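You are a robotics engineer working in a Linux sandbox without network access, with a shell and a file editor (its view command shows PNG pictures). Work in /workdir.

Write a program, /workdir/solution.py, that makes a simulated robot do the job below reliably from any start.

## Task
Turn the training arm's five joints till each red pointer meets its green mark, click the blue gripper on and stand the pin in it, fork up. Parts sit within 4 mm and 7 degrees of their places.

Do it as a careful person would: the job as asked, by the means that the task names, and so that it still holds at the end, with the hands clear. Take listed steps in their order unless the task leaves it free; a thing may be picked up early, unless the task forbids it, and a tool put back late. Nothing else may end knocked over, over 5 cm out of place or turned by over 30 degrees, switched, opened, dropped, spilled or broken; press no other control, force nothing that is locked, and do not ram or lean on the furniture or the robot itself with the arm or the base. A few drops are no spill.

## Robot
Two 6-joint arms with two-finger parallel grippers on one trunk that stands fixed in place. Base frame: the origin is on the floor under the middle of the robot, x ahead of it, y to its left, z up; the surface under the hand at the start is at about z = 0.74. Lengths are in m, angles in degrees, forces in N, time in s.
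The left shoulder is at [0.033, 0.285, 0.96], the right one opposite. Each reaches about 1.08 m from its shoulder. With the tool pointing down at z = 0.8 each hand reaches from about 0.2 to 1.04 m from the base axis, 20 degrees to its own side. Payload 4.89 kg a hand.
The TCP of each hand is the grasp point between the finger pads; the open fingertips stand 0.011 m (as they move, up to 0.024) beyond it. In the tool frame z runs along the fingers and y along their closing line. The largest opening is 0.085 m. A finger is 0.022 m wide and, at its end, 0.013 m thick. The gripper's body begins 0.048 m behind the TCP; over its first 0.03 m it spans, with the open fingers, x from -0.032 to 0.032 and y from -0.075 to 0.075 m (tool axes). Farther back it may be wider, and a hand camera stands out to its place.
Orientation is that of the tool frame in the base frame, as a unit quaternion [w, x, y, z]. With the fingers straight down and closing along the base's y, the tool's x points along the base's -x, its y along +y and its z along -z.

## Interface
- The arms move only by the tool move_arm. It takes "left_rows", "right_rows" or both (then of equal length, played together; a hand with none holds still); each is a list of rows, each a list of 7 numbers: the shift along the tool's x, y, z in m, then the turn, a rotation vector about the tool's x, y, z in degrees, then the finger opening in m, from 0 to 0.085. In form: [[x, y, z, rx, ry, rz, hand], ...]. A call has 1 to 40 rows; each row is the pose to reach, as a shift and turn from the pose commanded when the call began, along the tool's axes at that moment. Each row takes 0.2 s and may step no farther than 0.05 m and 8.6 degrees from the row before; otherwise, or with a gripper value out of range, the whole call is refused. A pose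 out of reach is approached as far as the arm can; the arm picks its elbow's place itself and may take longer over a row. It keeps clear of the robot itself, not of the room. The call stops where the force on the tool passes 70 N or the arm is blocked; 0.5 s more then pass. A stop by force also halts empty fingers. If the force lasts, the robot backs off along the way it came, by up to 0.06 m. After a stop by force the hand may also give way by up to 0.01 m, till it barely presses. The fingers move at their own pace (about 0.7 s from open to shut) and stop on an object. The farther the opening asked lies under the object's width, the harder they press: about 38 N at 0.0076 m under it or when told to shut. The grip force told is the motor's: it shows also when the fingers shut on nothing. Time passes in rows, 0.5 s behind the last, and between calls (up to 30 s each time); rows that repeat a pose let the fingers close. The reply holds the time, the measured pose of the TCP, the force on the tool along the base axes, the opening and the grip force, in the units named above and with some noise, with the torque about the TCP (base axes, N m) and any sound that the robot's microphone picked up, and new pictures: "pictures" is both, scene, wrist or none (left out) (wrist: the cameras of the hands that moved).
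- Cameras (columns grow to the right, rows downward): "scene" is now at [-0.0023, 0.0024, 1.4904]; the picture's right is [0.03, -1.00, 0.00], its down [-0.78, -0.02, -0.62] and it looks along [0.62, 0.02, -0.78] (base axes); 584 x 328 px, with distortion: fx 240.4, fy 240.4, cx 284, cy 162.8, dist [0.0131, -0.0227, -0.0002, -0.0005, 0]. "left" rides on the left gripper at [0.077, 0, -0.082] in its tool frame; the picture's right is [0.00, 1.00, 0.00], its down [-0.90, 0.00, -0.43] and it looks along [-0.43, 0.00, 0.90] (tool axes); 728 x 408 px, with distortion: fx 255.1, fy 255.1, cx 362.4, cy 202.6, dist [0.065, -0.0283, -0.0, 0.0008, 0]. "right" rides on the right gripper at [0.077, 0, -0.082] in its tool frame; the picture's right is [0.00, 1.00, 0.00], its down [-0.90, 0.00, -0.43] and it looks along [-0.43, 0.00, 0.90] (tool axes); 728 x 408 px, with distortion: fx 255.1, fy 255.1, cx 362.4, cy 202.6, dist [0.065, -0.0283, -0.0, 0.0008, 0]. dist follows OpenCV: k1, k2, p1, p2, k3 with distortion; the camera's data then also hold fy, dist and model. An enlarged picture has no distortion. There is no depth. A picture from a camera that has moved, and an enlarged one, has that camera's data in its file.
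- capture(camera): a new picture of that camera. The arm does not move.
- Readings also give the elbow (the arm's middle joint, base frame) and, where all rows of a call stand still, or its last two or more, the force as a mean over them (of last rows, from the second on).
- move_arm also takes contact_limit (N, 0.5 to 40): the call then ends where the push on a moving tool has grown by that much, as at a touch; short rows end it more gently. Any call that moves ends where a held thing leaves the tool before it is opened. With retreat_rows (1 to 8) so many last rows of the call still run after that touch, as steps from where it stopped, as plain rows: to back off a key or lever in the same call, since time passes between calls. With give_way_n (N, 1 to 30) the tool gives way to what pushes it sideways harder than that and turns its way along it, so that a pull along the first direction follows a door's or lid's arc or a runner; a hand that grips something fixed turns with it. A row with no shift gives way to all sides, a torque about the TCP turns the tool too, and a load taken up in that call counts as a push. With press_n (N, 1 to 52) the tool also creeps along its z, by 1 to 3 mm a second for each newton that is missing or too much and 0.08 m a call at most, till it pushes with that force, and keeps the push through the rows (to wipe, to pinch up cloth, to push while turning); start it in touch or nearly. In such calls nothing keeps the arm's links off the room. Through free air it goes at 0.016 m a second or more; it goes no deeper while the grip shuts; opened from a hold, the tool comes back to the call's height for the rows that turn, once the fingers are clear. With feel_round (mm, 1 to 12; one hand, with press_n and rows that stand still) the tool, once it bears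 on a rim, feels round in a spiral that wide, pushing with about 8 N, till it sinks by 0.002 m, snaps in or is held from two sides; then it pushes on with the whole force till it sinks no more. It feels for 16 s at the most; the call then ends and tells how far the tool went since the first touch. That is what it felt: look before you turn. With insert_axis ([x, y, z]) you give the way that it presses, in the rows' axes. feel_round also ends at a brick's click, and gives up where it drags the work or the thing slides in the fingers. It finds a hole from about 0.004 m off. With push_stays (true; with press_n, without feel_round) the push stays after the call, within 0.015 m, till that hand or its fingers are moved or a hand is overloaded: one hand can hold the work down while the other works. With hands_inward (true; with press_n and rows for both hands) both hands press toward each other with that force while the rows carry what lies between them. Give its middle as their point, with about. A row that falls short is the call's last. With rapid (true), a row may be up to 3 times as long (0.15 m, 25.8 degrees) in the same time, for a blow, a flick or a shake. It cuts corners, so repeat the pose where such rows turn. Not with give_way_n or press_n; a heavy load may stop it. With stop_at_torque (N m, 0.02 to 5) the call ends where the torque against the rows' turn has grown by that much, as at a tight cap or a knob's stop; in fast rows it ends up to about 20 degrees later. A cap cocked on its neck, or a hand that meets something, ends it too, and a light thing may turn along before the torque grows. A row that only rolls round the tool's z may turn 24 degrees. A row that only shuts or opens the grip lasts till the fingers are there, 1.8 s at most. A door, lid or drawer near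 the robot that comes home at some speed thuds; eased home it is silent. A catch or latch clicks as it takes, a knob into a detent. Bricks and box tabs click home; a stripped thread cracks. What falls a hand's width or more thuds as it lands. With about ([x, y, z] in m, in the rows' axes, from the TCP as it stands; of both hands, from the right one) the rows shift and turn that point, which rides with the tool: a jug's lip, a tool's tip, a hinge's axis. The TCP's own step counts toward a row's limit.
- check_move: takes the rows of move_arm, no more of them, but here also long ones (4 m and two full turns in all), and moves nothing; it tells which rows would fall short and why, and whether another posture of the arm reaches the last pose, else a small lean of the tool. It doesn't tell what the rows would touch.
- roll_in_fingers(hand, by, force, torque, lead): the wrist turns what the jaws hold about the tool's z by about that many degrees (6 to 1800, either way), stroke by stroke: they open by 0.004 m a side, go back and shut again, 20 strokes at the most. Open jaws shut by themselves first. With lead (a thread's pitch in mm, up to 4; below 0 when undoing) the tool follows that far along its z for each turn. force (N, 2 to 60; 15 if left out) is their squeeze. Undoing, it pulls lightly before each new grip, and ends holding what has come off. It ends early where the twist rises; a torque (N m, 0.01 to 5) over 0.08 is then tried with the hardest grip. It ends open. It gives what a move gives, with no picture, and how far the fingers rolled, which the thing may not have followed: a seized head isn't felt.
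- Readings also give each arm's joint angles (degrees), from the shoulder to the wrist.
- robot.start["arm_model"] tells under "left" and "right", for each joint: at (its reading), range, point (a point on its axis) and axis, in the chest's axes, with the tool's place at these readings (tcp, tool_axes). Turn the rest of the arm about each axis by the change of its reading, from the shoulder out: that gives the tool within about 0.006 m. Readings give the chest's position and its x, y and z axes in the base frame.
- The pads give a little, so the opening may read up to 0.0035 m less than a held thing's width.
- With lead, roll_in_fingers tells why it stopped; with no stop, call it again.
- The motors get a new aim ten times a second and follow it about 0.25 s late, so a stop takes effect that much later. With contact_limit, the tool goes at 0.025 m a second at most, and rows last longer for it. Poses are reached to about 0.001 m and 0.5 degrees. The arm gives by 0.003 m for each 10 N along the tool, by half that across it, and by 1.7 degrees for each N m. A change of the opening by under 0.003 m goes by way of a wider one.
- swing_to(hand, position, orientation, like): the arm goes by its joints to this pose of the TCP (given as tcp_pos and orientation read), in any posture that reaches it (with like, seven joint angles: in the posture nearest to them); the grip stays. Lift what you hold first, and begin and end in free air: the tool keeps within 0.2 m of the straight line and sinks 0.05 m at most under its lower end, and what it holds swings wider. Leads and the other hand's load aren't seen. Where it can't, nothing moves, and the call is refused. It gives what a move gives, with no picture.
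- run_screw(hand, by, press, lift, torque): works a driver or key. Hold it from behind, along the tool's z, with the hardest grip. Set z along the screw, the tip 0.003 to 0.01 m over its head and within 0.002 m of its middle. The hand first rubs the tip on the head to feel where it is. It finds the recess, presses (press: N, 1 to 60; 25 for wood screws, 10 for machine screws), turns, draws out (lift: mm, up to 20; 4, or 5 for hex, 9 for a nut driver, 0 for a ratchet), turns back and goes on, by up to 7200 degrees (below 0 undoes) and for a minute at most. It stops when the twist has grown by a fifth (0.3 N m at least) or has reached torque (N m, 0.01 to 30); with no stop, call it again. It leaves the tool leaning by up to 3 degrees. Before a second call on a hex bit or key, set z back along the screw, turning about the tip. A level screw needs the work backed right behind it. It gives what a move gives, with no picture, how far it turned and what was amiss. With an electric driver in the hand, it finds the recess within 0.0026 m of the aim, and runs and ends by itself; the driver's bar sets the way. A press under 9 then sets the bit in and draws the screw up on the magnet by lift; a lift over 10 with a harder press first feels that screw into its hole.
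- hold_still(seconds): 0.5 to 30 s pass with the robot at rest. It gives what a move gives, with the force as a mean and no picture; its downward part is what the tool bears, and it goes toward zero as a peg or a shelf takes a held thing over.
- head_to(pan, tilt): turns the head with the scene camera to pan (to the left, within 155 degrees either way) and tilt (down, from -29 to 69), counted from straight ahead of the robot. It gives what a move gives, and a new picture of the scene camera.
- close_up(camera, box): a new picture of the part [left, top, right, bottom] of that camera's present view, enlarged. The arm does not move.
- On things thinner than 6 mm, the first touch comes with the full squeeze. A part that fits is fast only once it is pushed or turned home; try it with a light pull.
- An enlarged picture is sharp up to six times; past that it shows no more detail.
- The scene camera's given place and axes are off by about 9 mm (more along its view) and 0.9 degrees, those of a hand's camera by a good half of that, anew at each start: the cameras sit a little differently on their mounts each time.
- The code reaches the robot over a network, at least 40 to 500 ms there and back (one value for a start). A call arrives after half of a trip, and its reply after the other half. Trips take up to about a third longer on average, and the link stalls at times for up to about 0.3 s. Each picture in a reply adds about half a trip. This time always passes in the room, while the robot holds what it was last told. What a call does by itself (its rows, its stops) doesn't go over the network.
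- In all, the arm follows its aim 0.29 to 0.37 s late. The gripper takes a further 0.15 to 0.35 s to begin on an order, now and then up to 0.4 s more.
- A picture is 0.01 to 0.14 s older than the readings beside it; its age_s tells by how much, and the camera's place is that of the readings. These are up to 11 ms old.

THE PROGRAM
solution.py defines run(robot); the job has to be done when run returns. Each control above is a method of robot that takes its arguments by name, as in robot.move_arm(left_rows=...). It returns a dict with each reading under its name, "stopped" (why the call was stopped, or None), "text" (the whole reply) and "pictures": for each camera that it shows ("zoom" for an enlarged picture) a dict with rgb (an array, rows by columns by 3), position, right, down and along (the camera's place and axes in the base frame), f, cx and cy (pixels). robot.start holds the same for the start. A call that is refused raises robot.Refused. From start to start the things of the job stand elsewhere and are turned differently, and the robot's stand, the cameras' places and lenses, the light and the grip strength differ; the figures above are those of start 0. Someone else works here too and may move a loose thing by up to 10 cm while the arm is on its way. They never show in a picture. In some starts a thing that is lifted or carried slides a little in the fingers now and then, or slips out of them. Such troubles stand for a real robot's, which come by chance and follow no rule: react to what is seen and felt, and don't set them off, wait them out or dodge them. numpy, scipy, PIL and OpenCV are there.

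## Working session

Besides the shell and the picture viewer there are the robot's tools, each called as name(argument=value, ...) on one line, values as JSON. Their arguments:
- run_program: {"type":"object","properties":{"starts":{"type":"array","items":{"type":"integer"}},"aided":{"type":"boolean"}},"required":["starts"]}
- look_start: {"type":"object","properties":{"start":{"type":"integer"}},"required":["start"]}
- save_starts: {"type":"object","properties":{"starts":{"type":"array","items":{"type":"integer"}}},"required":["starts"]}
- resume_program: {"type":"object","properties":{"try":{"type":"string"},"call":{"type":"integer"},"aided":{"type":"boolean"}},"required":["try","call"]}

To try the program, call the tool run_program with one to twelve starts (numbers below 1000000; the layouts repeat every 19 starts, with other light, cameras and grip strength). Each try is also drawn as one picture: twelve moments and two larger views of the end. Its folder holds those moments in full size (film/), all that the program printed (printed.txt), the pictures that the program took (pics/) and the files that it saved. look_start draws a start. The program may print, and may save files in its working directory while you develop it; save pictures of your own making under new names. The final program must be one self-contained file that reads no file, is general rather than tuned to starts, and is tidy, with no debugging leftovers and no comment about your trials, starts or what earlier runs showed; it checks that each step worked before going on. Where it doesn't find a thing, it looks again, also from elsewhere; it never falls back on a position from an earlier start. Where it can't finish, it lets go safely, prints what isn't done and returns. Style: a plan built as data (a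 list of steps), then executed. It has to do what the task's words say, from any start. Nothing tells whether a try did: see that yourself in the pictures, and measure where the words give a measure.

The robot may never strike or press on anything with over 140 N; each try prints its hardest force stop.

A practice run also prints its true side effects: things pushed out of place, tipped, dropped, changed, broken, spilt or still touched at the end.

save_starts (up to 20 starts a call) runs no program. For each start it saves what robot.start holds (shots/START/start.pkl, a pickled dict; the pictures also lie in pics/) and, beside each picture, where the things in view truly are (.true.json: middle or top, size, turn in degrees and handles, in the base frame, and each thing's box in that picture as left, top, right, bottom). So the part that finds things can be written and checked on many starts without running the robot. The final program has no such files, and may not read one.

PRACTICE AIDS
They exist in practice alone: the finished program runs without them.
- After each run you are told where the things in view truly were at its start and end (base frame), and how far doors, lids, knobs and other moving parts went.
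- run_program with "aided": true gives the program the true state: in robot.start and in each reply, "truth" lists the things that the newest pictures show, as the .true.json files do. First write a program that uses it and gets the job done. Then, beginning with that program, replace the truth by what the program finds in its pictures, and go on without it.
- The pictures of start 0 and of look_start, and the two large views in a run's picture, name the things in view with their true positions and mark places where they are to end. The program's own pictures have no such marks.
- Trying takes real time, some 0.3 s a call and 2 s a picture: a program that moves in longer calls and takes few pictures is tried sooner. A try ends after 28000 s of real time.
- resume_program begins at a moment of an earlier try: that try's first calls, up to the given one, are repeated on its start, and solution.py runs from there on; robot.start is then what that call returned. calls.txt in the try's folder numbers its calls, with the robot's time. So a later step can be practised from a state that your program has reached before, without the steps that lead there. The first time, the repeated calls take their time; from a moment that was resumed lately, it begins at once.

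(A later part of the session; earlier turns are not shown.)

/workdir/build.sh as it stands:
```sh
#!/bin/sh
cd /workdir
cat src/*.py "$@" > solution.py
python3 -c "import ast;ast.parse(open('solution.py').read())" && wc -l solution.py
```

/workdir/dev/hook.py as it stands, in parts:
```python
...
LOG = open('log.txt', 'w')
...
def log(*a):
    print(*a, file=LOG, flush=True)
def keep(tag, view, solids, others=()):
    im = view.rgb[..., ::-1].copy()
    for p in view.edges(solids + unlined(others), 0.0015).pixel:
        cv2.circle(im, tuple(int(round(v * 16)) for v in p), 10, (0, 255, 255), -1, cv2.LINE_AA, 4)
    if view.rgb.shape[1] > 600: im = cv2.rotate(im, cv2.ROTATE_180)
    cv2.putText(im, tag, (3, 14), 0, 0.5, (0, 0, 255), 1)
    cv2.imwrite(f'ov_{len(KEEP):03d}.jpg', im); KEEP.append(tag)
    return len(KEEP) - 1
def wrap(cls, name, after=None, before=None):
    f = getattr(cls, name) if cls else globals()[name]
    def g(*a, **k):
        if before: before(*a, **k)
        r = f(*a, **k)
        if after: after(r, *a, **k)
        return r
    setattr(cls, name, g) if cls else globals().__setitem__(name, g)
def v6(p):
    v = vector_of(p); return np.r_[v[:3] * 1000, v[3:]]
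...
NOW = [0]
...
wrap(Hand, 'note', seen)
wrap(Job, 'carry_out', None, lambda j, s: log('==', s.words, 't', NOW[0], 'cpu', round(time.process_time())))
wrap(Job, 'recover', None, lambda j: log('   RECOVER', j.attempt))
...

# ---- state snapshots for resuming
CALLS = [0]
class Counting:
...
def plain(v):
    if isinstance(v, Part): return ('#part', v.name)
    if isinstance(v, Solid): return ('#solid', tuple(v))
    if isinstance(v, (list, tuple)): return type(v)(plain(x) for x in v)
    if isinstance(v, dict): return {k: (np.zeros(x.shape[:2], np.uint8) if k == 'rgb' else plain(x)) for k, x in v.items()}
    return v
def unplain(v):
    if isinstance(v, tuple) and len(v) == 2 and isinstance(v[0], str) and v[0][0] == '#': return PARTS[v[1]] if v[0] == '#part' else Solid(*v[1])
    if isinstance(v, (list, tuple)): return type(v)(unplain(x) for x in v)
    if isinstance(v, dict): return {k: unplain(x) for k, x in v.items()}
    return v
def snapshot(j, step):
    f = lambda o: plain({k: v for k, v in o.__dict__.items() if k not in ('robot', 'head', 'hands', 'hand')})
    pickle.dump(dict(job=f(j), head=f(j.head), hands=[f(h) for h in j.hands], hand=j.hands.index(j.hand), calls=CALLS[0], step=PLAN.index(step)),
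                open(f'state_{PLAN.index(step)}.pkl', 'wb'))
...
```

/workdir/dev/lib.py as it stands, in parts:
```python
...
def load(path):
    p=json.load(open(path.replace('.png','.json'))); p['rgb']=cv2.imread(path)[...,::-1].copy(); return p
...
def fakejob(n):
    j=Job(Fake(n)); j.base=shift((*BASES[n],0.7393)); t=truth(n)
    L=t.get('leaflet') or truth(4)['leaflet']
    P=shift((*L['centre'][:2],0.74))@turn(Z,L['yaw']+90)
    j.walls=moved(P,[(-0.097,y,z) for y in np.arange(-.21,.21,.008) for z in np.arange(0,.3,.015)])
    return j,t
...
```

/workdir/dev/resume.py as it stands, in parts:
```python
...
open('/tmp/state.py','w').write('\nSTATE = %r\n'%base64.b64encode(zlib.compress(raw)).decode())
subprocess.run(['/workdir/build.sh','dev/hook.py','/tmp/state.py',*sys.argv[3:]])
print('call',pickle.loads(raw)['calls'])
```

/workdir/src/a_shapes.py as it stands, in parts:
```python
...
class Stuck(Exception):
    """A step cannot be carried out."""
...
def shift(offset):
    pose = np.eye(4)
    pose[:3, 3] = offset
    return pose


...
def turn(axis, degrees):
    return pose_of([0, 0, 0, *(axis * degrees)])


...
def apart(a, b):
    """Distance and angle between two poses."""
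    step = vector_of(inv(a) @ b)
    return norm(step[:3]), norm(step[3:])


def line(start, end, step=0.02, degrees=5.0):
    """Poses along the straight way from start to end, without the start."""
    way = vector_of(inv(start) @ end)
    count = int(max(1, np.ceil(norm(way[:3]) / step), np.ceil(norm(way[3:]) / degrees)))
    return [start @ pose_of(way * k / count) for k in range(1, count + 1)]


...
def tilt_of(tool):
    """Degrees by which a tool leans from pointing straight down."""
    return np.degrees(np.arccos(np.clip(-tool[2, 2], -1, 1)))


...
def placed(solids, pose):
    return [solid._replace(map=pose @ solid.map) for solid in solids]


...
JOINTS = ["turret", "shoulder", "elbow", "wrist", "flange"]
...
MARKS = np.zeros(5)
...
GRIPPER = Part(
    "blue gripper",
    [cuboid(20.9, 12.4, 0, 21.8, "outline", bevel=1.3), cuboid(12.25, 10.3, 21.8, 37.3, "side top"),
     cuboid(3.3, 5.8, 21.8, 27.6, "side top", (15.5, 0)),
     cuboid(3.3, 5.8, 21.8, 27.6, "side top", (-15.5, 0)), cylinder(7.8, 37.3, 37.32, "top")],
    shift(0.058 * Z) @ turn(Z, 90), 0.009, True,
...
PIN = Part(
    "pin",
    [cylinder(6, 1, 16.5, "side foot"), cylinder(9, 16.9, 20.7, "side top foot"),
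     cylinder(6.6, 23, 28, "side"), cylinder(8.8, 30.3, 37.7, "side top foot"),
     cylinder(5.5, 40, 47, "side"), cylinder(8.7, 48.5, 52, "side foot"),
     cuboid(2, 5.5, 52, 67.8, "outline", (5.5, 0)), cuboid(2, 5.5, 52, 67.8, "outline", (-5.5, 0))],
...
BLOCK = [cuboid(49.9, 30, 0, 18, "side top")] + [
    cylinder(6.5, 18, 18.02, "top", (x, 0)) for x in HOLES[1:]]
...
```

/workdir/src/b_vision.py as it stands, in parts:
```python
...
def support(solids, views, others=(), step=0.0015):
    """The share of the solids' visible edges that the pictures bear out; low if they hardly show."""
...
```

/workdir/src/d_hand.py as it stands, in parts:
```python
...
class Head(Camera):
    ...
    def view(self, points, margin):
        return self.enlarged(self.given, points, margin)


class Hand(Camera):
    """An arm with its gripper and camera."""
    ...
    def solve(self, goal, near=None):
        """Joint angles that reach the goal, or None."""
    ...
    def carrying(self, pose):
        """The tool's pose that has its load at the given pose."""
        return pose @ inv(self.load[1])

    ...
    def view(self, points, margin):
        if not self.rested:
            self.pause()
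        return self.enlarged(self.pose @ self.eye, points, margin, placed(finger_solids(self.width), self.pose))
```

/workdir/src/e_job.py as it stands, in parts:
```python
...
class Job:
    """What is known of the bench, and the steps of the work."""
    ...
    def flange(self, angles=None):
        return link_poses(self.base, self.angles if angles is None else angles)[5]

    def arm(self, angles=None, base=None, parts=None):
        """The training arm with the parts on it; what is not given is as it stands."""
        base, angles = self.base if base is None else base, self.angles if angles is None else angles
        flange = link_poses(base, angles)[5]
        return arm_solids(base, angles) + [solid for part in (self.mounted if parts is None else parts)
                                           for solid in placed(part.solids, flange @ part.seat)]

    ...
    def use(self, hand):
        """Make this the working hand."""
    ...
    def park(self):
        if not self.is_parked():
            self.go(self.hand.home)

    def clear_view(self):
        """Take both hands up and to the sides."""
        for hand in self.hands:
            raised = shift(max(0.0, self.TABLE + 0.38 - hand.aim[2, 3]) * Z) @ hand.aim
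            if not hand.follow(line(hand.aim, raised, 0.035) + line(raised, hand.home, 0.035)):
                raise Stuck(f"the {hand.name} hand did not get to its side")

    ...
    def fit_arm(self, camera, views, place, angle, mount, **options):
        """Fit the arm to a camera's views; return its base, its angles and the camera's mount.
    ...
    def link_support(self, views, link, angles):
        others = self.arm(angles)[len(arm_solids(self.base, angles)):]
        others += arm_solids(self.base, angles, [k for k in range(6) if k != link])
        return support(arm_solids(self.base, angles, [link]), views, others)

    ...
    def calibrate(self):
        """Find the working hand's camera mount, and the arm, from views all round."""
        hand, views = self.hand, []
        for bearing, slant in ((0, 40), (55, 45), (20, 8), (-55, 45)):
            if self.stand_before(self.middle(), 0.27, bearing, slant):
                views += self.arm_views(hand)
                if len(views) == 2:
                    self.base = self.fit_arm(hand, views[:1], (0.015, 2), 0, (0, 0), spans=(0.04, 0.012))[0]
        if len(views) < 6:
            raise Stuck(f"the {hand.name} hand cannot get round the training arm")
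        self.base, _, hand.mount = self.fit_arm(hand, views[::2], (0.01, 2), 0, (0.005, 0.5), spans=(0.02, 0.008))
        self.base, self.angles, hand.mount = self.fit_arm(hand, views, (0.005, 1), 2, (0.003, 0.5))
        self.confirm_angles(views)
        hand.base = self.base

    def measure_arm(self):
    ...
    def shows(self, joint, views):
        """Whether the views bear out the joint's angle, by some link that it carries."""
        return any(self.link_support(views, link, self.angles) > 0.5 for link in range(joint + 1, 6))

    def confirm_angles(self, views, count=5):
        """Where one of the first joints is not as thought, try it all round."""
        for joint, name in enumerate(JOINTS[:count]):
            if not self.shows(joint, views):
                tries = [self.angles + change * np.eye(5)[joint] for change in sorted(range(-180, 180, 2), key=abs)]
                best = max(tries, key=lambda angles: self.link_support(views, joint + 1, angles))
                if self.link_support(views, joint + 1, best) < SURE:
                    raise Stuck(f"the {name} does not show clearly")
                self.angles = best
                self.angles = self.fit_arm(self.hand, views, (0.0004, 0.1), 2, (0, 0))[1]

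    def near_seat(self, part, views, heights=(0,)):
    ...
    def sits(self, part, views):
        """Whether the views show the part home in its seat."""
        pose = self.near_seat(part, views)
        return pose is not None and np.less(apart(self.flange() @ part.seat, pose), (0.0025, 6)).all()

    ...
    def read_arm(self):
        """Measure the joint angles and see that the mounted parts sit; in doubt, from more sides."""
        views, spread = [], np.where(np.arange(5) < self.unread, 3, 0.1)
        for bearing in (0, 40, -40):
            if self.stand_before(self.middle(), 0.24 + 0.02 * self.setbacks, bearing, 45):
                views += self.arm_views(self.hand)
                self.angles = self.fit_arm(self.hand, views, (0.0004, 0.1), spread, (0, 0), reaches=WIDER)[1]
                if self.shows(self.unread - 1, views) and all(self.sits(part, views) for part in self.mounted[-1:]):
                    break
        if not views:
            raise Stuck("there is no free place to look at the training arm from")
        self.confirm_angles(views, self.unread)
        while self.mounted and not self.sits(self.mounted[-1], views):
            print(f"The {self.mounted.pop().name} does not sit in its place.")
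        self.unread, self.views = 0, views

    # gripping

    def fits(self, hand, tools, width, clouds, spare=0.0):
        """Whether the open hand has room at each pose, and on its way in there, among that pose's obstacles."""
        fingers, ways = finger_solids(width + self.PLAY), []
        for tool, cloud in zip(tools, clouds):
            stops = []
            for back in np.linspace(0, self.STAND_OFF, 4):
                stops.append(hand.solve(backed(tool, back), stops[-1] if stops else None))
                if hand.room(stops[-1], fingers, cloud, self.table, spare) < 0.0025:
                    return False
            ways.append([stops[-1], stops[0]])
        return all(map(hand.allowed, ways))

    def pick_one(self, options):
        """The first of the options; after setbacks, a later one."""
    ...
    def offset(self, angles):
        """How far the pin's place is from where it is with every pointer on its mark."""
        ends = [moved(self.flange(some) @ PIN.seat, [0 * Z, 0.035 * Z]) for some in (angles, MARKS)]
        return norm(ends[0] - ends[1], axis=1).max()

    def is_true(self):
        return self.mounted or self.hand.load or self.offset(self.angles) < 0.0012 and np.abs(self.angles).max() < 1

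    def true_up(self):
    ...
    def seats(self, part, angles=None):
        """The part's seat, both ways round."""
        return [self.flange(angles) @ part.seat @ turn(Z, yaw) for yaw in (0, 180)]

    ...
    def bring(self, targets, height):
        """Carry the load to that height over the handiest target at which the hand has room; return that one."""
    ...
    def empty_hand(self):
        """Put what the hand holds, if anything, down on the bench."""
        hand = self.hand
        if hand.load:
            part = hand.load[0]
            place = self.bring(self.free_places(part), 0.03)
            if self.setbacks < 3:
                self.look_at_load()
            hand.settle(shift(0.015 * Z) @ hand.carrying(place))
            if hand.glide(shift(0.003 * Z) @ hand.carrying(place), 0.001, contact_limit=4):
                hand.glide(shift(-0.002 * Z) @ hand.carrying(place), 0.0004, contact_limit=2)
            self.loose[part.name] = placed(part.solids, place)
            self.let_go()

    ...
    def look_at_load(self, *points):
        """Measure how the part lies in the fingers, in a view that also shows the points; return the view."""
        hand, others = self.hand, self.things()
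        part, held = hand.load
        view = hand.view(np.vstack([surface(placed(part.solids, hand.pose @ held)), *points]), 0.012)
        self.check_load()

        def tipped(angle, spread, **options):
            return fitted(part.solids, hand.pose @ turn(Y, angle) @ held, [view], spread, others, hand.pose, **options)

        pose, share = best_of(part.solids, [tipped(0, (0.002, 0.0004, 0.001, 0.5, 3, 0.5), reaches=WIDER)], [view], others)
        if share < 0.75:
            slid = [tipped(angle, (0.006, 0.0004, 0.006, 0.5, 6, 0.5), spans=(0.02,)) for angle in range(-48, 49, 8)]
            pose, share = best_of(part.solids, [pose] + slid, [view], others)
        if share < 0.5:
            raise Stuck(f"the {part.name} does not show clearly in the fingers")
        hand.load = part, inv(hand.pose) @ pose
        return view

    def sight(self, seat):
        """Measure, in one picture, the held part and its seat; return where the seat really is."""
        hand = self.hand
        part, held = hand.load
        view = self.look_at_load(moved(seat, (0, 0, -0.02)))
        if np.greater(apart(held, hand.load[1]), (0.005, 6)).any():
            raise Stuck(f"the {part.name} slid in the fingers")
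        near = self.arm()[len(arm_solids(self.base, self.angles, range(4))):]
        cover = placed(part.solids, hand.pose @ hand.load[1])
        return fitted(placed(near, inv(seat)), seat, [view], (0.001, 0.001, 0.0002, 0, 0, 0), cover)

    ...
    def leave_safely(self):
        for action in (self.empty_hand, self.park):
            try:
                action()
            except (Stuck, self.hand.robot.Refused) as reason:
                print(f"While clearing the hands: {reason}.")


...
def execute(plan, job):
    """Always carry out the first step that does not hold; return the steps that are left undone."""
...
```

```bash
cd /workdir; python3 - <<'EOF'
p='src/e_job.py'; s=open(p).read()
def rep(a,b):
    global s
    assert s.count(a)==1,(s.count(a),a); s=s.replace(a,b)
rep('''        self.confirm_angles(views)
        hand.base = self.base
''','''        if not self.confirm_angles(views, 5):
            raise Stuck("the joints do not show clearly")
        hand.base = self.base
''')
rep('''    def confirm_angles(self, views, count=5):
        """Where one of the first joints is not as thought, try it all round."""
        for joint, name in enumerate(JOINTS[:count]):
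''','''    def confirm_angles(self, views, count):
        """Whether the views bear out the first so many joints; one that is not as thought is tried all round."""
        for joint in range(count):
''')
rep('''                    raise Stuck(f"the {name} does not show clearly")
                self.angles = best
                self.angles = self.fit_arm(self.hand, views, (0.0004, 0.1), 2, (0, 0))[1]
''','''                    return False
                self.angles = best
                self.angles = self.fit_arm(self.hand, views, (0.0004, 0.1), 2, (0, 0))[1]
        return True
''')
rep('''                if self.shows(self.unread - 1, views) and all(self.sits(part, views) for part in self.mounted[-1:]):
''','''                if self.sits(self.mounted[-1], views) if self.mounted else self.shows(self.unread - 1, views):
''')
rep('''        self.confirm_angles(views, self.unread)
        while self.mounted and not self.sits(self.mounted[-1], views):
            print(f"The {self.mounted.pop().name} does not sit in its place.")
''','''        while self.mounted and not self.sits(self.mounted[-1], views):
            print(f"The {self.mounted.pop().name} does not sit in its place.")
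        if not self.mounted and not self.confirm_angles(views, self.unread):
            print("The joints do not show clearly; going by what the hand felt.")
''')
rep('''        return self.mounted or self.hand.load or self.offset(self.angles) < 0.0012 and np.abs(self.angles).max() < 1
''','''        too_late = bool(self.mounted or self.hand.load)
        return too_late or self.offset(self.angles) < 0.0012 and np.abs(self.angles - MARKS).max() < 1
''')
rep('''            if self.setbacks < 3:
                self.look_at_load()
''','''            self.look_at_load()
''')
rep('''        """Measure how the part lies in the fingers, in a view that also shows the points; return the view."""
''','''        """Measure how the part lies in the fingers, in a view that also shows the points.

        Returns the view, or None if the part does not show clearly in it.
        """
''')
rep('''        if share < 0.5:
            raise Stuck(f"the {part.name} does not show clearly in the fingers")
''','''        if share < 0.5:
            return None
''')
rep('''        if np.greater(apart(held''','''        if view is None:
            raise Stuck(f"the {part.name} does not show clearly in the fingers")
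        if np.greater(apart(held''')
rep('''        for action in (self.empty_hand, self.park):
''','''        for action in (self.empty_hand, self.park) if self.base is not None else ():
''')
open(p,'w').write(s)

p='dev/hook.py'; s=open(p).read()
a=s.index("wrap(Job, 'carry_out', None, lambda j, s: log("); b=s.index("# ---- state snapshots")
s=s[:a]+'''wrap(Job, 'recover', None, lambda j: log('   RECOVER', j.setbacks))
wrap(Job, 'calibrate', lambda r, j: log('calibrated', j.hand.name, v6(j.base), j.angles, j.hand.mount * [1000, 1000, 1000, 1, 1, 1]))
wrap(Job, 'read_arm', lambda r, j: log('angles', j.angles, 'offset %.1f' % (j.offset(j.angles) * 1000), 'support', np.array([j.link_support(j.views, k, j.angles) or 0 for k in range(6)]), len(j.views) // 2, keep('arm', j.views[-2], j.arm()), keep('arm', j.views[-1], j.arm())))
wrap(Job, 'felt_angles', lambda r, j, *a: log('   felt', r, 'F', j.hand.force))
wrap(Job, 'close_in', lambda r, j, tool, w: log('grip', j.hand.name, 'tilt %.0f' % tilt_of(tool), 'w', w, j.hand.width, 'F', j.hand.force - r, j.hand.joints.round()))
wrap(None, 'best_match', lambda r, view, solids, poses, span, others=(), **k: log('match', len(solids), len(poses), None if r[0] is None else v6(r[0]), '%.2f' % r[1], None if r[0] is None else keep('match', view, placed(solids, r[0]), others)))
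_look = Job.look_at_load
def look(j, *a):
    h = j.hand; held = h.load[1]; views = []
    f = h.view
    h.view = lambda *b: views.append(f(*b)) or views[-1]
    try:
        return _look(j, *a)
    finally:
        del h.view
        if h.load and views:
            P = placed(h.load[0].solids, h.pose @ h.load[1])
            log('sight held', v6(h.load[1] @ inv(held)), 'support %.2f' % support(P, views[-1:], j.arm()), 'w', h.width, keep('sight', views[-1], P + j.arm()))
Job.look_at_load = look
SEAT = []
wrap(Job, 'sight', lambda r, j, seat: (log('      seat', (r[:3, 3] - seat[:3, 3]) * 1000), SEAT.__setitem__(slice(None), [r])))
def loaded(r, j):
    if SEAT and j.hand.load:
        log('   at', v6(inv(SEAT[0]) @ j.hand.pose @ j.hand.load[1])[:3].round(1), 'F', j.hand.force, *j.hand.sounds)
wrap(Job, 'check_load', loaded)
wrap(Job, 'let_go', lambda *a: SEAT.clear())
wrap(Job, 'near_seat', lambda r, j, part, views, *a: r is not None and log('near seat', part.name, v6(inv(j.flange() @ part.seat) @ r)))
_print = print
def print(*a, **k):
    _print(*a, **k)
    if not k: _print('PRINT', *a, file=LOG, flush=True)

'''+s[b:]
a=s.index("def snapshot(")
s=s[:a]+'''COUNT = [0]
def snapshot(j, words):
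    f = lambda o: plain({k: ([] if k == 'views' else v) for k, v in o.__dict__.items() if k not in ('robot', 'head', 'hands', 'hand')})
    COUNT[0] += 1
    log('==', COUNT[0], words, 't', NOW[0], 'cpu', round(time.process_time()), 'call', CALLS[0])
    pickle.dump(dict(job=f(j), head=f(j.head), hands=[f(h) for h in j.hands], hand=j.hands.index(j.hand), calls=CALLS[0], done=list(DONE)),
                open(f'state_{COUNT[0]}.pkl', 'wb'))
DONE = set()
def logged(step):
    def action(j, *a):
        snapshot(j, step.words); step.action(j, *a)
        if not step.check: DONE.add(step.words)
    return step._replace(action=action)
PLAN = [logged(s) for s in PLAN]
def restore(robot, s):
    def make(cls, d):
        o = cls.__new__(cls); o.__dict__.update(unplain(d)); o.robot = robot; return o
    j = make(Job, s['job']); j.head = make(Head, s['head']); j.hands = [make(Hand, h) for h in s['hands']]; j.hand = j.hands[s['hand']]
    CALLS[0] = s['calls']; DONE.update(s['done'])
    return j
STATE = None
EXPERIMENT = None
_run = run
def run(robot):
    robot = Counting(robot)
    if STATE is None: return _run(robot)
    import base64, zlib
    s = pickle.loads(zlib.decompress(base64.b64decode(STATE))); j = restore(robot, s)
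    if EXPERIMENT and EXPERIMENT(j, robot): return
    print('left', [step.words for step in execute([step for step in PLAN if step.words not in DONE], j)])
'''
open(p,'w').write(s)
EOF
cat > dev/dry.py <<'EOF'
"""Dry run of the planner: no robot, perfect sight."""
exec(open('dev/lib.py').read())
import time
OUT=[]
def follow(h,poses,**k):
    for a,b in zip([h.aim]+list(poses),poses):
        d,an=apart(a,b); assert d<0.05 and an<8.6,(d,an)
    for p in list(poses[::5])+[poses[-1]]:
        q=h.solve(p,h.joints); assert q is not None; h.joints=q
    h.aim=h.pose=poses[-1]; h.rowcount=getattr(h,'rowcount',0)+len(poses); return True
Hand.allowed=lambda *a:True
Hand.follow=follow; Hand.pause=lambda h,*a:None; Hand.view=lambda h,*a:None; Head.view=Hand.view; Head.face=lambda *a:None
def setf(h,o): h.opening=o; h.width=o if o>0 else h.expect
Hand.set_fingers=setf
_ci=Job.close_in
def ci(j,tool,w):
    j.hand.expect=w; OUT.append(f"{j.hand.name[0]}{tilt_of(tool):.0f}/{w*1000:.0f}"); return _ci(j,tool,w)
Job.close_in=ci
Job.felt_angles=lambda j,l,h,g:g
Job.fit_arm=lambda j,c,*a,**k:(j.base,j.angles,c.mount)
Job.confirm_angles=Job.sits=Job.shows=lambda *a:True
Job.look_at_load=lambda *a:True
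Job.look_again=lambda j,part,pose:pose
def insert(j):
    h=j.hand; part=h.load[0]; seat=j.bring(j.seats(part),part.depth+0.02); h.follow(line(h.aim,h.carrying(seat))); OUT.append('>%.0f|'%tilt_of(h.aim))
    j.let_go(); j.mounted.append(part); j.unread=5
Job.insert=insert
_sb=Job.stand_before
def sb(j,*a):
    r=_sb(j,*a)
    if not r: OUT.append('NOVIEW%s'%(a[1:],))
    return r
Job.stand_before=sb
print=lambda *a,_p=print,**k:_p(*a,**k) if k else OUT.append(a[0])
def dry(n,gp=None,pp=None,joints=True,mounted=()):
    j,t=fakejob(n); OUT.clear(); t0=time.time()
    P={GRIPPER.name:gp if gp is not None else shift((*t['blue gripper']['centre'][:2],0.7393))@turn(Z,t['blue gripper']['yaw']),
       PIN.name:pp if pp is not None else shift((*t['sample clevis pin']['centre'][:2],0.7433))@turn(Z,t['sample clevis pin']['yaw'])}
    def find(part):
        j.park(); j.loose['block']=placed(BLOCK,shift((*t['sample clevis pin']['centre'][:2],0.7393))@turn(Z,t['sample clevis pin']['yaw']-24))
        if part is GRIPPER: j.loose[PIN.name]=placed(PIN.solids,P[PIN.name])
        return P[part.name]
    j.find=find
    lg=j.let_go
    def let_go():
        if j.hand.load:
            P[j.hand.load[0].name]=q=shift(0.002*Z)@j.hand.pose@j.hand.load[1]
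            if q[2,3]<0.8: OUT.append('ASIDE%s%.0f'%(q[:2,3].round(2),q[2,2]))
        lg()
    j.let_go=let_go
    j.clear_view(); j.use(j.hands[0]); j.park()
    if not joints: j.angles=MARKS.copy(); j.mounted=list(mounted)
    left=execute([s for s in PLAN[3:] if joints or s.check],j)
    return not left,' '.join(OUT)+f' rows {sum(getattr(h,"rowcount",0) for h in j.hands)} {time.time()-t0:.0f}s'
if __name__=='__main__':
    for n in map(int,sys.argv[1:]): print(n,*dry(n),flush=True)
EOF
nproc; export OMP_NUM_THREADS=1; seq 0 18 | xargs -P 4 -n 1 python3 dev/dry.py 2>&1 | sort -n | cut -c1-200
```

```text
2
0 True r7/24 r30/24 r30/24 r30/34 r30/34 r0/21 r0/25 >0| r15/18 >15| rows 919 53s
1 True r7/24 r30/24 r30/24 r30/34 r30/34 r0/21 r15/42 >15| r0/18 >0| rows 906 43s
2 True r7/24 r30/24 r30/24 r30/34 r30/34 r0/21 r30/42 >30| r0/18 >0| rows 898 48s
3 True r7/24 r30/24 r30/24 r30/34 r30/34 r0/21 r15/42 >15| r15/18 >15| rows 864 52s
4 True r0/24 r30/24 r30/24 r30/34 r30/34 r0/21 r0/25 >0| NOVIEW(0.27, 20, 8) l0/18 >0| rows 975 64s
5 True r7/24 r30/24 r30/24 r30/34 r30/34 r0/21 r30/42 >30| r30/18 >30| rows 874 68s
6 True r0/25 ASIDE[ 0.36 -0.31]1 r7/24 r30/24 r30/24 r30/34 r30/34 r0/21 r0/25 >0| r0/18 >0| rows 940 89s
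7 True r7/24 r30/24 r30/24 r30/34 r30/34 r0/21 r15/25 >15| r0/18 >0| rows 902 55s
8 True r0/24 r30/24 r30/24 r30/34 r30/34 r0/21 r15/25 >15| NOVIEW(0.27, 20, 8) l0/18 >0| rows 958 52s
9 True r7/24 r30/24 r30/24 r30/34 r30/34 r0/21 r0/42 >0| r0/18 >0| rows 914 47s
10 True r7/24 r30/24 r30/24 r30/34 r30/34 r0/21 r15/42 >15| r0/18 >0| rows 843 52s
11 True r7/24 r30/24 r30/24 r30/34 r30/34 r0/21 r0/25 >0| r0/18 >0| rows 890 46s
12 True r7/24 r30/24 r30/24 r30/34 r30/34 r0/21 r0/25 >0| l0/18 >0| rows 944 43s
13 True r7/24 r30/24 r30/24 r30/34 r30/34 r0/21 r30/25 >30| r0/18 >0| rows 898 39s
14 True r7/24 r30/24 r30/24 r30/34 r30/34 r0/21 r30/25 >30| r0/18 >0| rows 929 39s
15 True r7/24 r30/24 r30/24 r30/34 r30/34 r0/21 r45/25 >45| r15/18 >15| rows 877 39s
16 True r7/24 r30/24 r30/24 r30/34 r30/34 r0/21 r15/42 >15| r0/18 >0| rows 881 28s
17 True r7/24 r30/24 r30/24 r30/34 r30/34 r0/21 r0/25 >0| r0/18 >0| rows 897 31s
18 True r7/24 r30/24 r30/24 r30/34 r30/34 r0/21 r30/42 >30| r0/18 >0| rows 869 25s
```

```bash
cd /workdir; ./build.sh dev/hook.py
```

```text
1614 solution.py
```

run_program(starts=[1,4,5,6,2,15], aided=true)

```text
start 1: the program ran to its end; ended at 561 s after 352 calls; force stops 0; side effects: none; picture: runs/018_start1/film.png
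truly, at the start (base frame, m): sample clevis pin middle [0.485, 0.246, 0.778], turned -77.0 degrees; blue gripper middle [0.489, 0.071, 0.759], turned -29.0 degrees; training arm upper link middle [0.547, -0.009, 0.888], turned to 60.0 degrees (shut 60.0, open 0.0); training arm turret middle [0.554, -0.059, 0.807], turned to -45.0 degrees (shut -45.0, open 0.0); training arm flange middle [0.617, 0.171, 0.854], turned to 90.0 degrees (shut 90.0, open 0.0); training arm wrist middle [0.59, 0.146, 0.875], turned to 120.0 degrees (shut 120.0, open 0.0); training arm forearm middle [0.577, 0.078, 0.908], turned to -60.0 degrees (shut -60.0, open 0.0); black pin block middle [0.485, 0.246, 0.749], turned -101.0 degrees; leaflet middle [0.75, -0.324, 0.873], turned -100.0 degrees; gold cover disc middle [0.425, 0.65, 0.744], turned -90.0 degrees
truly, at the end (base frame, m): sample clevis pin middle [0.435, -0.016, 0.992], turned -91.0 degrees; blue gripper middle [0.435, -0.016, 0.955], turned 90.0 degrees; gold cover disc middle [0.425, 0.65, 0.744], turned -90.0 degrees
truly, parts that move: training arm upper link turns from 60 (shut) to 0 (open) degrees: 60 at the start, -0.5 to 60.1 on the way, -0.1 at the end; training arm turret turns from -45 (shut) to 0 (open) degrees: -45 at the start, -45.3 to 1 on the way, -0.2 at the end; training arm flange turns from 90 (shut) to 0 (open) degrees: 90 at the start, -0.1 to 90.8 on the way, -0 at the end; training arm wrist turns from 120 (shut) to 0 (open) degrees: 120 at the start, 0.1 to 120.2 on the way, 0.1 at the end; training arm forearm turns from -60 (shut) to 0 (open) degrees: -60 at the start, -60 to 0.8 on the way, 0.8 at the end
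While trying to click the blue gripper on: the blue gripper did not go home.
Done: the pointers are on their marks, the gripper is on and the pin stands in it.

start 4: the program ran to its end; ended at 1149 s after 747 calls; force stops 0; side effects: none; picture: runs/018_start4/film.png
truly, at the start (base frame, m): sample clevis pin middle [0.845, 0.104, 0.778], turned -48.0 degrees; blue gripper middle [0.718, -0.394, 0.759], turned 9.0 degrees; training arm forearm middle [0.827, -0.022, 0.908], turned to -60.0 degrees (shut -60.0, open 0.0); training arm wrist middle [0.84, 0.046, 0.875], turned to 120.0 degrees (shut 120.0, open 0.0); training arm turret middle [0.804, -0.159, 0.807], turned to -45.0 degrees (shut -45.0, open 0.0); training arm upper link middle [0.797, -0.109, 0.888], turned to 60.0 degrees (shut 60.0, open 0.0); training arm flange middle [0.867, 0.071, 0.854], turned to 90.0 degrees (shut 90.0, open 0.0); leaflet middle [0.988, -0.417, 0.873], turned -104.0 degrees; black pin block middle [0.845, 0.104, 0.749], turned -72.0 degrees
truly, at the end (base frame, m): sample clevis pin middle [0.622, -0.186, 0.749], turned 117.0 degrees; blue gripper middle [0.685, -0.117, 0.955], turned -89.0 degrees
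truly, parts that move: training arm forearm turns from -60 (shut) to 0 (open) degrees: -60 at the start, -60.4 to 0.6 on the way, 0.4 at the end; training arm wrist turns from 120 (shut) to 0 (open) degrees: 120 at the start, -0.2 to 120.2 on the way, -0.2 at the end; training arm turret turns from -45 (shut) to 0 (open) degrees: -45 at the start, -45 to 1.8 on the way, 0.1 at the end; training arm upper link turns from 60 (shut) to 0 (open) degrees: 60 at the start, -0.6 to 60.3 on the way, -0.2 at the end; training arm flange turns from 90 (shut) to 0 (open) degrees: 90 at the start, -1.1 to 90.5 on the way, -0 at the end
While trying to click the blue gripper on: the blue gripper is no longer where it was.
While trying to stand the pin in the gripper: the left hand was stopped on its way.
While trying to stand the pin in the gripper: the pin is no longer where it was.
While trying to stand the pin in the gripper: the pin is no longer where it was.
While trying to stand the pin in the gripper: the pin is no longer where it was.
While trying to stand the pin in the gripper: the pin is no longer where it was.
While trying to stand the pin in the gripper: the pin is no longer where it was.
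While trying to stand the pin in the gripper: the pin is no longer where it was.
While trying to stand the pin in the gripper: the pin is no longer where it was.
While trying to stand the pin in the gripper: the pin is no longer where it was.
While trying to stand the pin in the gripper: the pin is no longer where it was.
Not done: stand the pin in the gripper.

start 5: the program ran to its end; ended at 1954 s after 1477 calls; force stops 0; side effects: none; picture: runs/018_start5/film.png
truly, at the start (base frame, m): sample clevis pin middle [0.303, 0.033, 0.778], turned -40.0 degrees; blue gripper middle [0.413, -0.237, 0.759], turned -4.0 degrees; training arm forearm middle [0.477, 0.028, 0.908], turned to -60.0 degrees (shut -60.0, open 0.0); training arm wrist middle [0.49, 0.096, 0.875], turned to 120.0 degrees (shut 120.0, open 0.0); training arm flange middle [0.517, 0.122, 0.854], turned to 90.0 degrees (shut 90.0, open 0.0); leaflet middle [0.642, -0.393, 0.873], turned -103.0 degrees; training arm upper link middle [0.447, -0.059, 0.888], turned to 60.0 degrees (shut 60.0, open 0.0); training arm turret middle [0.454, -0.109, 0.807], turned to -45.0 degrees (shut -45.0, open 0.0); black pin block middle [0.303, 0.033, 0.749], turned -64.0 degrees
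truly, at the end (base frame, m): sample clevis pin middle [0.45, 0.161, 0.749], turned -90.0 degrees; blue gripper middle [0.335, -0.066, 0.955], turned 91.0 degrees
truly, parts that move: training arm forearm turns from -60 (shut) to 0 (open) degrees: -60 at the start, -60 to 0.8 on the way, 0.8 at the end; training arm wrist turns from 120 (shut) to 0 (open) degrees: 120 at the start, -0.3 to 120.2 on the way, -0.3 at the end; training arm flange turns from 90 (shut) to 0 (open) degrees: 90 at the start, -0.1 to 90.3 on the way, 0.2 at the end; training arm upper link turns from 60 (shut) to 0 (open) degrees: 60 at the start, -0.1 to 60.2 on the way, 0 at the end; training arm turret turns from -45 (shut) to 0 (open) degrees: -45 at the start, -45 to 1 on the way, -0.2 at the end
While trying to click the blue gripper on: the blue gripper did not go home.
While trying to click the blue gripper on: the blue gripper slid in the fingers.
While trying to stand the pin in the gripper: the pin did not go home.
While trying to stand the pin in the gripper: the pin did not go home.
While trying to stand the pin in the gripper: the pin slid in the fingers.
While trying to stand the pin in the gripper: there is no room to grip the pin.
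While trying to stand the pin in the gripper: there is no room to grip the pin.
While trying to stand the pin in the gripper: there is no room to grip the pin.
While trying to stand the pin in the gripper: there is no room to grip the pin.
While trying to stand the pin in the gripper: there is no room to grip the pin.
While trying to stand the pin in the gripper: there is no room to grip the pin.
While trying to stand the pin in the gripper: there is no room to grip the pin.
Not done: stand the pin in the gripper.

start 6: the program ran to its end; ended at 583 s after 356 calls; force stops 0; side effects: none; picture: runs/018_start6/film.png
truly, at the start (base frame, m): sample clevis pin middle [0.424, 0.096, 0.778], turned -61.0 degrees; blue gripper middle [0.3, -0.067, 0.759], turned 54.0 degrees; training arm flange middle [0.517, 0.121, 0.854], turned to 90.0 degrees (shut 90.0, open 0.0); training arm wrist middle [0.49, 0.096, 0.875], turned to 120.0 degrees (shut 120.0, open 0.0); leaflet middle [0.596, -0.343, 0.873], turned -108.0 degrees; training arm forearm middle [0.477, 0.028, 0.908], turned to -60.0 degrees (shut -60.0, open 0.0); training arm upper link middle [0.447, -0.059, 0.888], turned to 60.0 degrees (shut 60.0, open 0.0); training arm turret middle [0.454, -0.109, 0.807], turned to -45.0 degrees (shut -45.0, open 0.0); black pin block middle [0.424, 0.096, 0.749], turned -85.0 degrees
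truly, at the end (base frame, m): sample clevis pin middle [0.335, -0.066, 0.992], turned -88.0 degrees; blue gripper middle [0.335, -0.066, 0.955], turned -90.0 degrees; gold cover disc middle [0.325, 0.6, 0.744], turned -90.0 degrees
truly, parts that move: training arm flange turns from 90 (shut) to 0 (open) degrees: 90 at the start, -0.7 to 90.9 on the way, 0 at the end; training arm wrist turns from 120 (shut) to 0 (open) degrees: 120 at the start, -0.2 to 120.2 on the way, -0.1 at the end; training arm forearm turns from -60 (shut) to 0 (open) degrees: -60 at the start, -60.1 to 0.6 on the way, 0.6 at the end; training arm upper link turns from 60 (shut) to 0 (open) degrees: 60 at the start, -0.1 to 60.5 on the way, -0 at the end; training arm turret turns from -45 (shut) to 0 (open) degrees: -45 at the start, -45 to 1.5 on the way, 0 at the end
Done: the pointers are on their marks, the gripper is on and the pin stands in it.

start 2: the program ran to its end; ended at 545 s after 335 calls; force stops 0; side effects: none; picture: runs/018_start2/film.png
truly, at the start (base frame, m): sample clevis pin middle [0.642, 0.145, 0.778], turned -37.0 degrees; blue gripper middle [0.555, 0.006, 0.759], turned -12.0 degrees; leaflet middle [0.805, -0.328, 0.873], turned -90.0 degrees; training arm wrist middle [0.64, 0.096, 0.875], turned to 120.0 degrees (shut 120.0, open 0.0); training arm forearm middle [0.627, 0.028, 0.908], turned to -60.0 degrees (shut -60.0, open 0.0); training arm flange middle [0.667, 0.122, 0.854], turned to 90.0 degrees (shut 90.0, open 0.0); training arm upper link middle [0.597, -0.059, 0.888], turned to 60.0 degrees (shut 60.0, open 0.0); training arm turret middle [0.604, -0.109, 0.807], turned to -45.0 degrees (shut -45.0, open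 0.0); black pin block middle [0.642, 0.145, 0.749], turned -61.0 degrees
truly, at the end (base frame, m): sample clevis pin middle [0.485, -0.066, 0.992], turned -89.0 degrees; blue gripper middle [0.485, -0.067, 0.955], turned 90.0 degrees; gold cover disc middle [0.475, 0.6, 0.744], turned -90.0 degrees
truly, parts that move: training arm wrist turns from 120 (shut) to 0 (open) degrees: 120 at the start, -0.3 to 120.2 on the way, -0.2 at the end; training arm forearm turns from -60 (shut) to 0 (open) degrees: -60 at the start, -60 to 0.8 on the way, 0.8 at the end; training arm flange turns from 90 (shut) to 0 (open) degrees: 90 at the start, -0.2 to 90.1 on the way, -0.1 at the end; training arm upper link turns from 60 (shut) to 0 (open) degrees: 60 at the start, -0.2 to 60.2 on the way, -0.1 at the end; training arm turret turns from -45 (shut) to 0 (open) degrees: -45 at the start, -45 to 1.1 on the way, 0.3 at the end
Done: the pointers are on their marks, the gripper is on and the pin stands in it.

start 15: the program ran to its end; ended at 554 s after 323 calls; force stops 0; side effects: none; picture: runs/018_start15/film.png
truly, at the start (base frame, m): sample clevis pin middle [0.469, 0.021, 0.778], turned -68.0 degrees; blue gripper middle [0.373, -0.151, 0.759], turned -69.0 degrees; training arm forearm middle [0.577, -0.022, 0.908], turned to -60.0 degrees (shut -60.0, open 0.0); training arm wrist middle [0.59, 0.046, 0.875], turned to 120.0 degrees (shut 120.0, open 0.0); training arm flange middle [0.617, 0.072, 0.854], turned to 90.0 degrees (shut 90.0, open 0.0); training arm upper link middle [0.547, -0.109, 0.888], turned to 60.0 degrees (shut 60.0, open 0.0); training arm turret middle [0.554, -0.159, 0.807], turned to -45.0 degrees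 (shut -45.0, open 0.0); black pin block middle [0.469, 0.021, 0.749], turned -92.0 degrees; leaflet middle [0.796, -0.395, 0.873], turned -88.0 degrees
truly, at the end (base frame, m): sample clevis pin middle [0.435, -0.118, 0.992], turned -89.0 degrees; blue gripper middle [0.435, -0.117, 0.955], turned -89.0 degrees; gold cover disc middle [0.425, 0.55, 0.744], turned -90.0 degrees
truly, parts that move: training arm forearm turns from -60 (shut) to 0 (open) degrees: -60 at the start, -60 to 0.5 on the way, 0.5 at the end; training arm wrist turns from 120 (shut) to 0 (open) degrees: 120 at the start, -0.9 to 120.2 on the way, -0.7 at the end; training arm flange turns from 90 (shut) to 0 (open) degrees: 90 at the start, -0.2 to 90.3 on the way, -0.1 at the end; training arm upper link turns from 60 (shut) to 0 (open) degrees: 60 at the start, -0.2 to 60.1 on the way, -0.1 at the end; training arm turret turns from -45 (shut) to 0 (open) degrees: -45 at the start, -45 to 1.5 on the way, 0.2 at the end
Done: the pointers are on their marks, the gripper is on and the pin stands in it.
```

```bash
cd /workdir; sed -n '/stand the pin/,$p' runs/018_start4/log.txt | cut -c1-210 | head -48
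```

```text
== 23 stand the pin in the gripper t 467.2 cpu 58 call 306
match 3 15 [843.97 103.12 739.68   0.     0.   108.05] 0.91 11
match 8 15 [844.61 103.26 743.68   0.     0.   132.35] 0.68 12
calibrated left [ 804.87 -160.5   738.34    0.      0.     -0.33] [ 0.28  0.07  0.13 -0.04  0.3 ] [-3.05  3.67 -3.25  0.21  0.15  0.35]
match 8 15 [844.4  103.45 743.68   0.     0.   131.32] 0.81 13
grip left tilt 0 w 0.018 0.0177 F [-0.4  0.3  0.7] [ 13.  60.  51. 111.  90.  54.]
   STOPPED stopped in row 17 (left hand): the held thing left the tool; the commanded pose is now the measured one [-1.9  0.6  1.9]
   heard ['heard: thud']
PRINT While trying to stand the pin in the gripper: the left hand was stopped on its way.
   RECOVER 0
== 24 read the joints t 545.3 cpu 75 call 351
near seat blue gripper [-0.54  0.57 -0.24  1.21  0.32  0.15]
near seat blue gripper [-0.54  0.57 -0.24  1.21  0.32  0.15]
== 25 stand the pin in the gripper t 550.5 cpu 78 call 357
match 3 15 [845.32 103.87 738.34   0.     0.   108.04] 0.90 14
match 8 15 [840.62 101.42 742.34   0.     0.    11.99] 0.09 15
match 8 15 [849.65  72.98 742.34   0.     0.    24.21] 0.10 16
match 8 15 [831.44 134.55 742.34   0.     0.     0.  ] 0.09 17
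match 8 90 [ 652.16 -171.08  747.34  112.84   26.06 -112.84] 0.69 18
match 8 15 [ 644.72 -173.59  747.34  112.58   26.44 -112.58] 0.40 19
PRINT While trying to stand the pin in the gripper: the pin is no longer where it was.
   RECOVER 1
== 26 read the joints t 601.8 cpu 96 call 384
near seat blue gripper [-0.44  0.61 -0.27  1.31  0.29 -0.02]
near seat blue gripper [-0.44  0.61 -0.27  1.31  0.29 -0.02]
== 27 stand the pin in the gripper t 606.5 cpu 99 call 390
match 3 15 [845.33 104.03 738.34   0.     0.   108.07] 0.91 20
match 8 15 [840.56 101.33 742.34   0.     0.    24.01] 0.09 21
match 8 15 [849.65  72.94 742.34   0.     0.    24.21] 0.10 22
match 8 15 [832.37 128.72 742.34   0.     0.    12.  ] 0.08 23
match 8 90 [ 652.6  -171.52  747.34   79.35  -50.5   -50.5 ] 0.66 24
match 8 15 [ 664.56 -167.89  747.34   79.35  -50.49  -50.49] 0.43 25
PRINT While trying to stand the pin in the gripper: the pin is no longer where it was.
   RECOVER 2
== 28 read the joints t 662.7 cpu 121 call 422
near seat blue gripper [-0.47  0.68 -0.19  0.98  0.25  0.03]
near seat blue gripper [-0.47  0.68 -0.19  0.98  0.25  0.03]
== 29 stand the pin in the gripper t 667.7 cpu 124 call 428
match 3 15 [845.33 104.02 738.34   0.     0.   108.07] 0.91 26
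match 8 15 [840.7  106.58 742.34   0.     0.     0.  ] 0.09 27
match 8 15 [850.02  72.92 742.34   0.     0.    24.01] 0.11 28
match 8 15 [832.62 128.82 742.34   0.     0.    35.94] 0.09 29
match 8 90 [ 652.39 -171.43  747.34  112.82   26.09 -112.82] 0.66 30
match 8 15 [ 654.08 -170.93  747.34  112.95   25.89 -112.95] 0.57 31
PRINT While trying to stand the pin in the gripper: the pin is no longer where it was.
   RECOVER 3
== 30 read the joints t 727.2 cpu 146 call 458
near seat blue gripper [-0.48  0.64 -0.21  1.16  0.31 -0.1 ]
```

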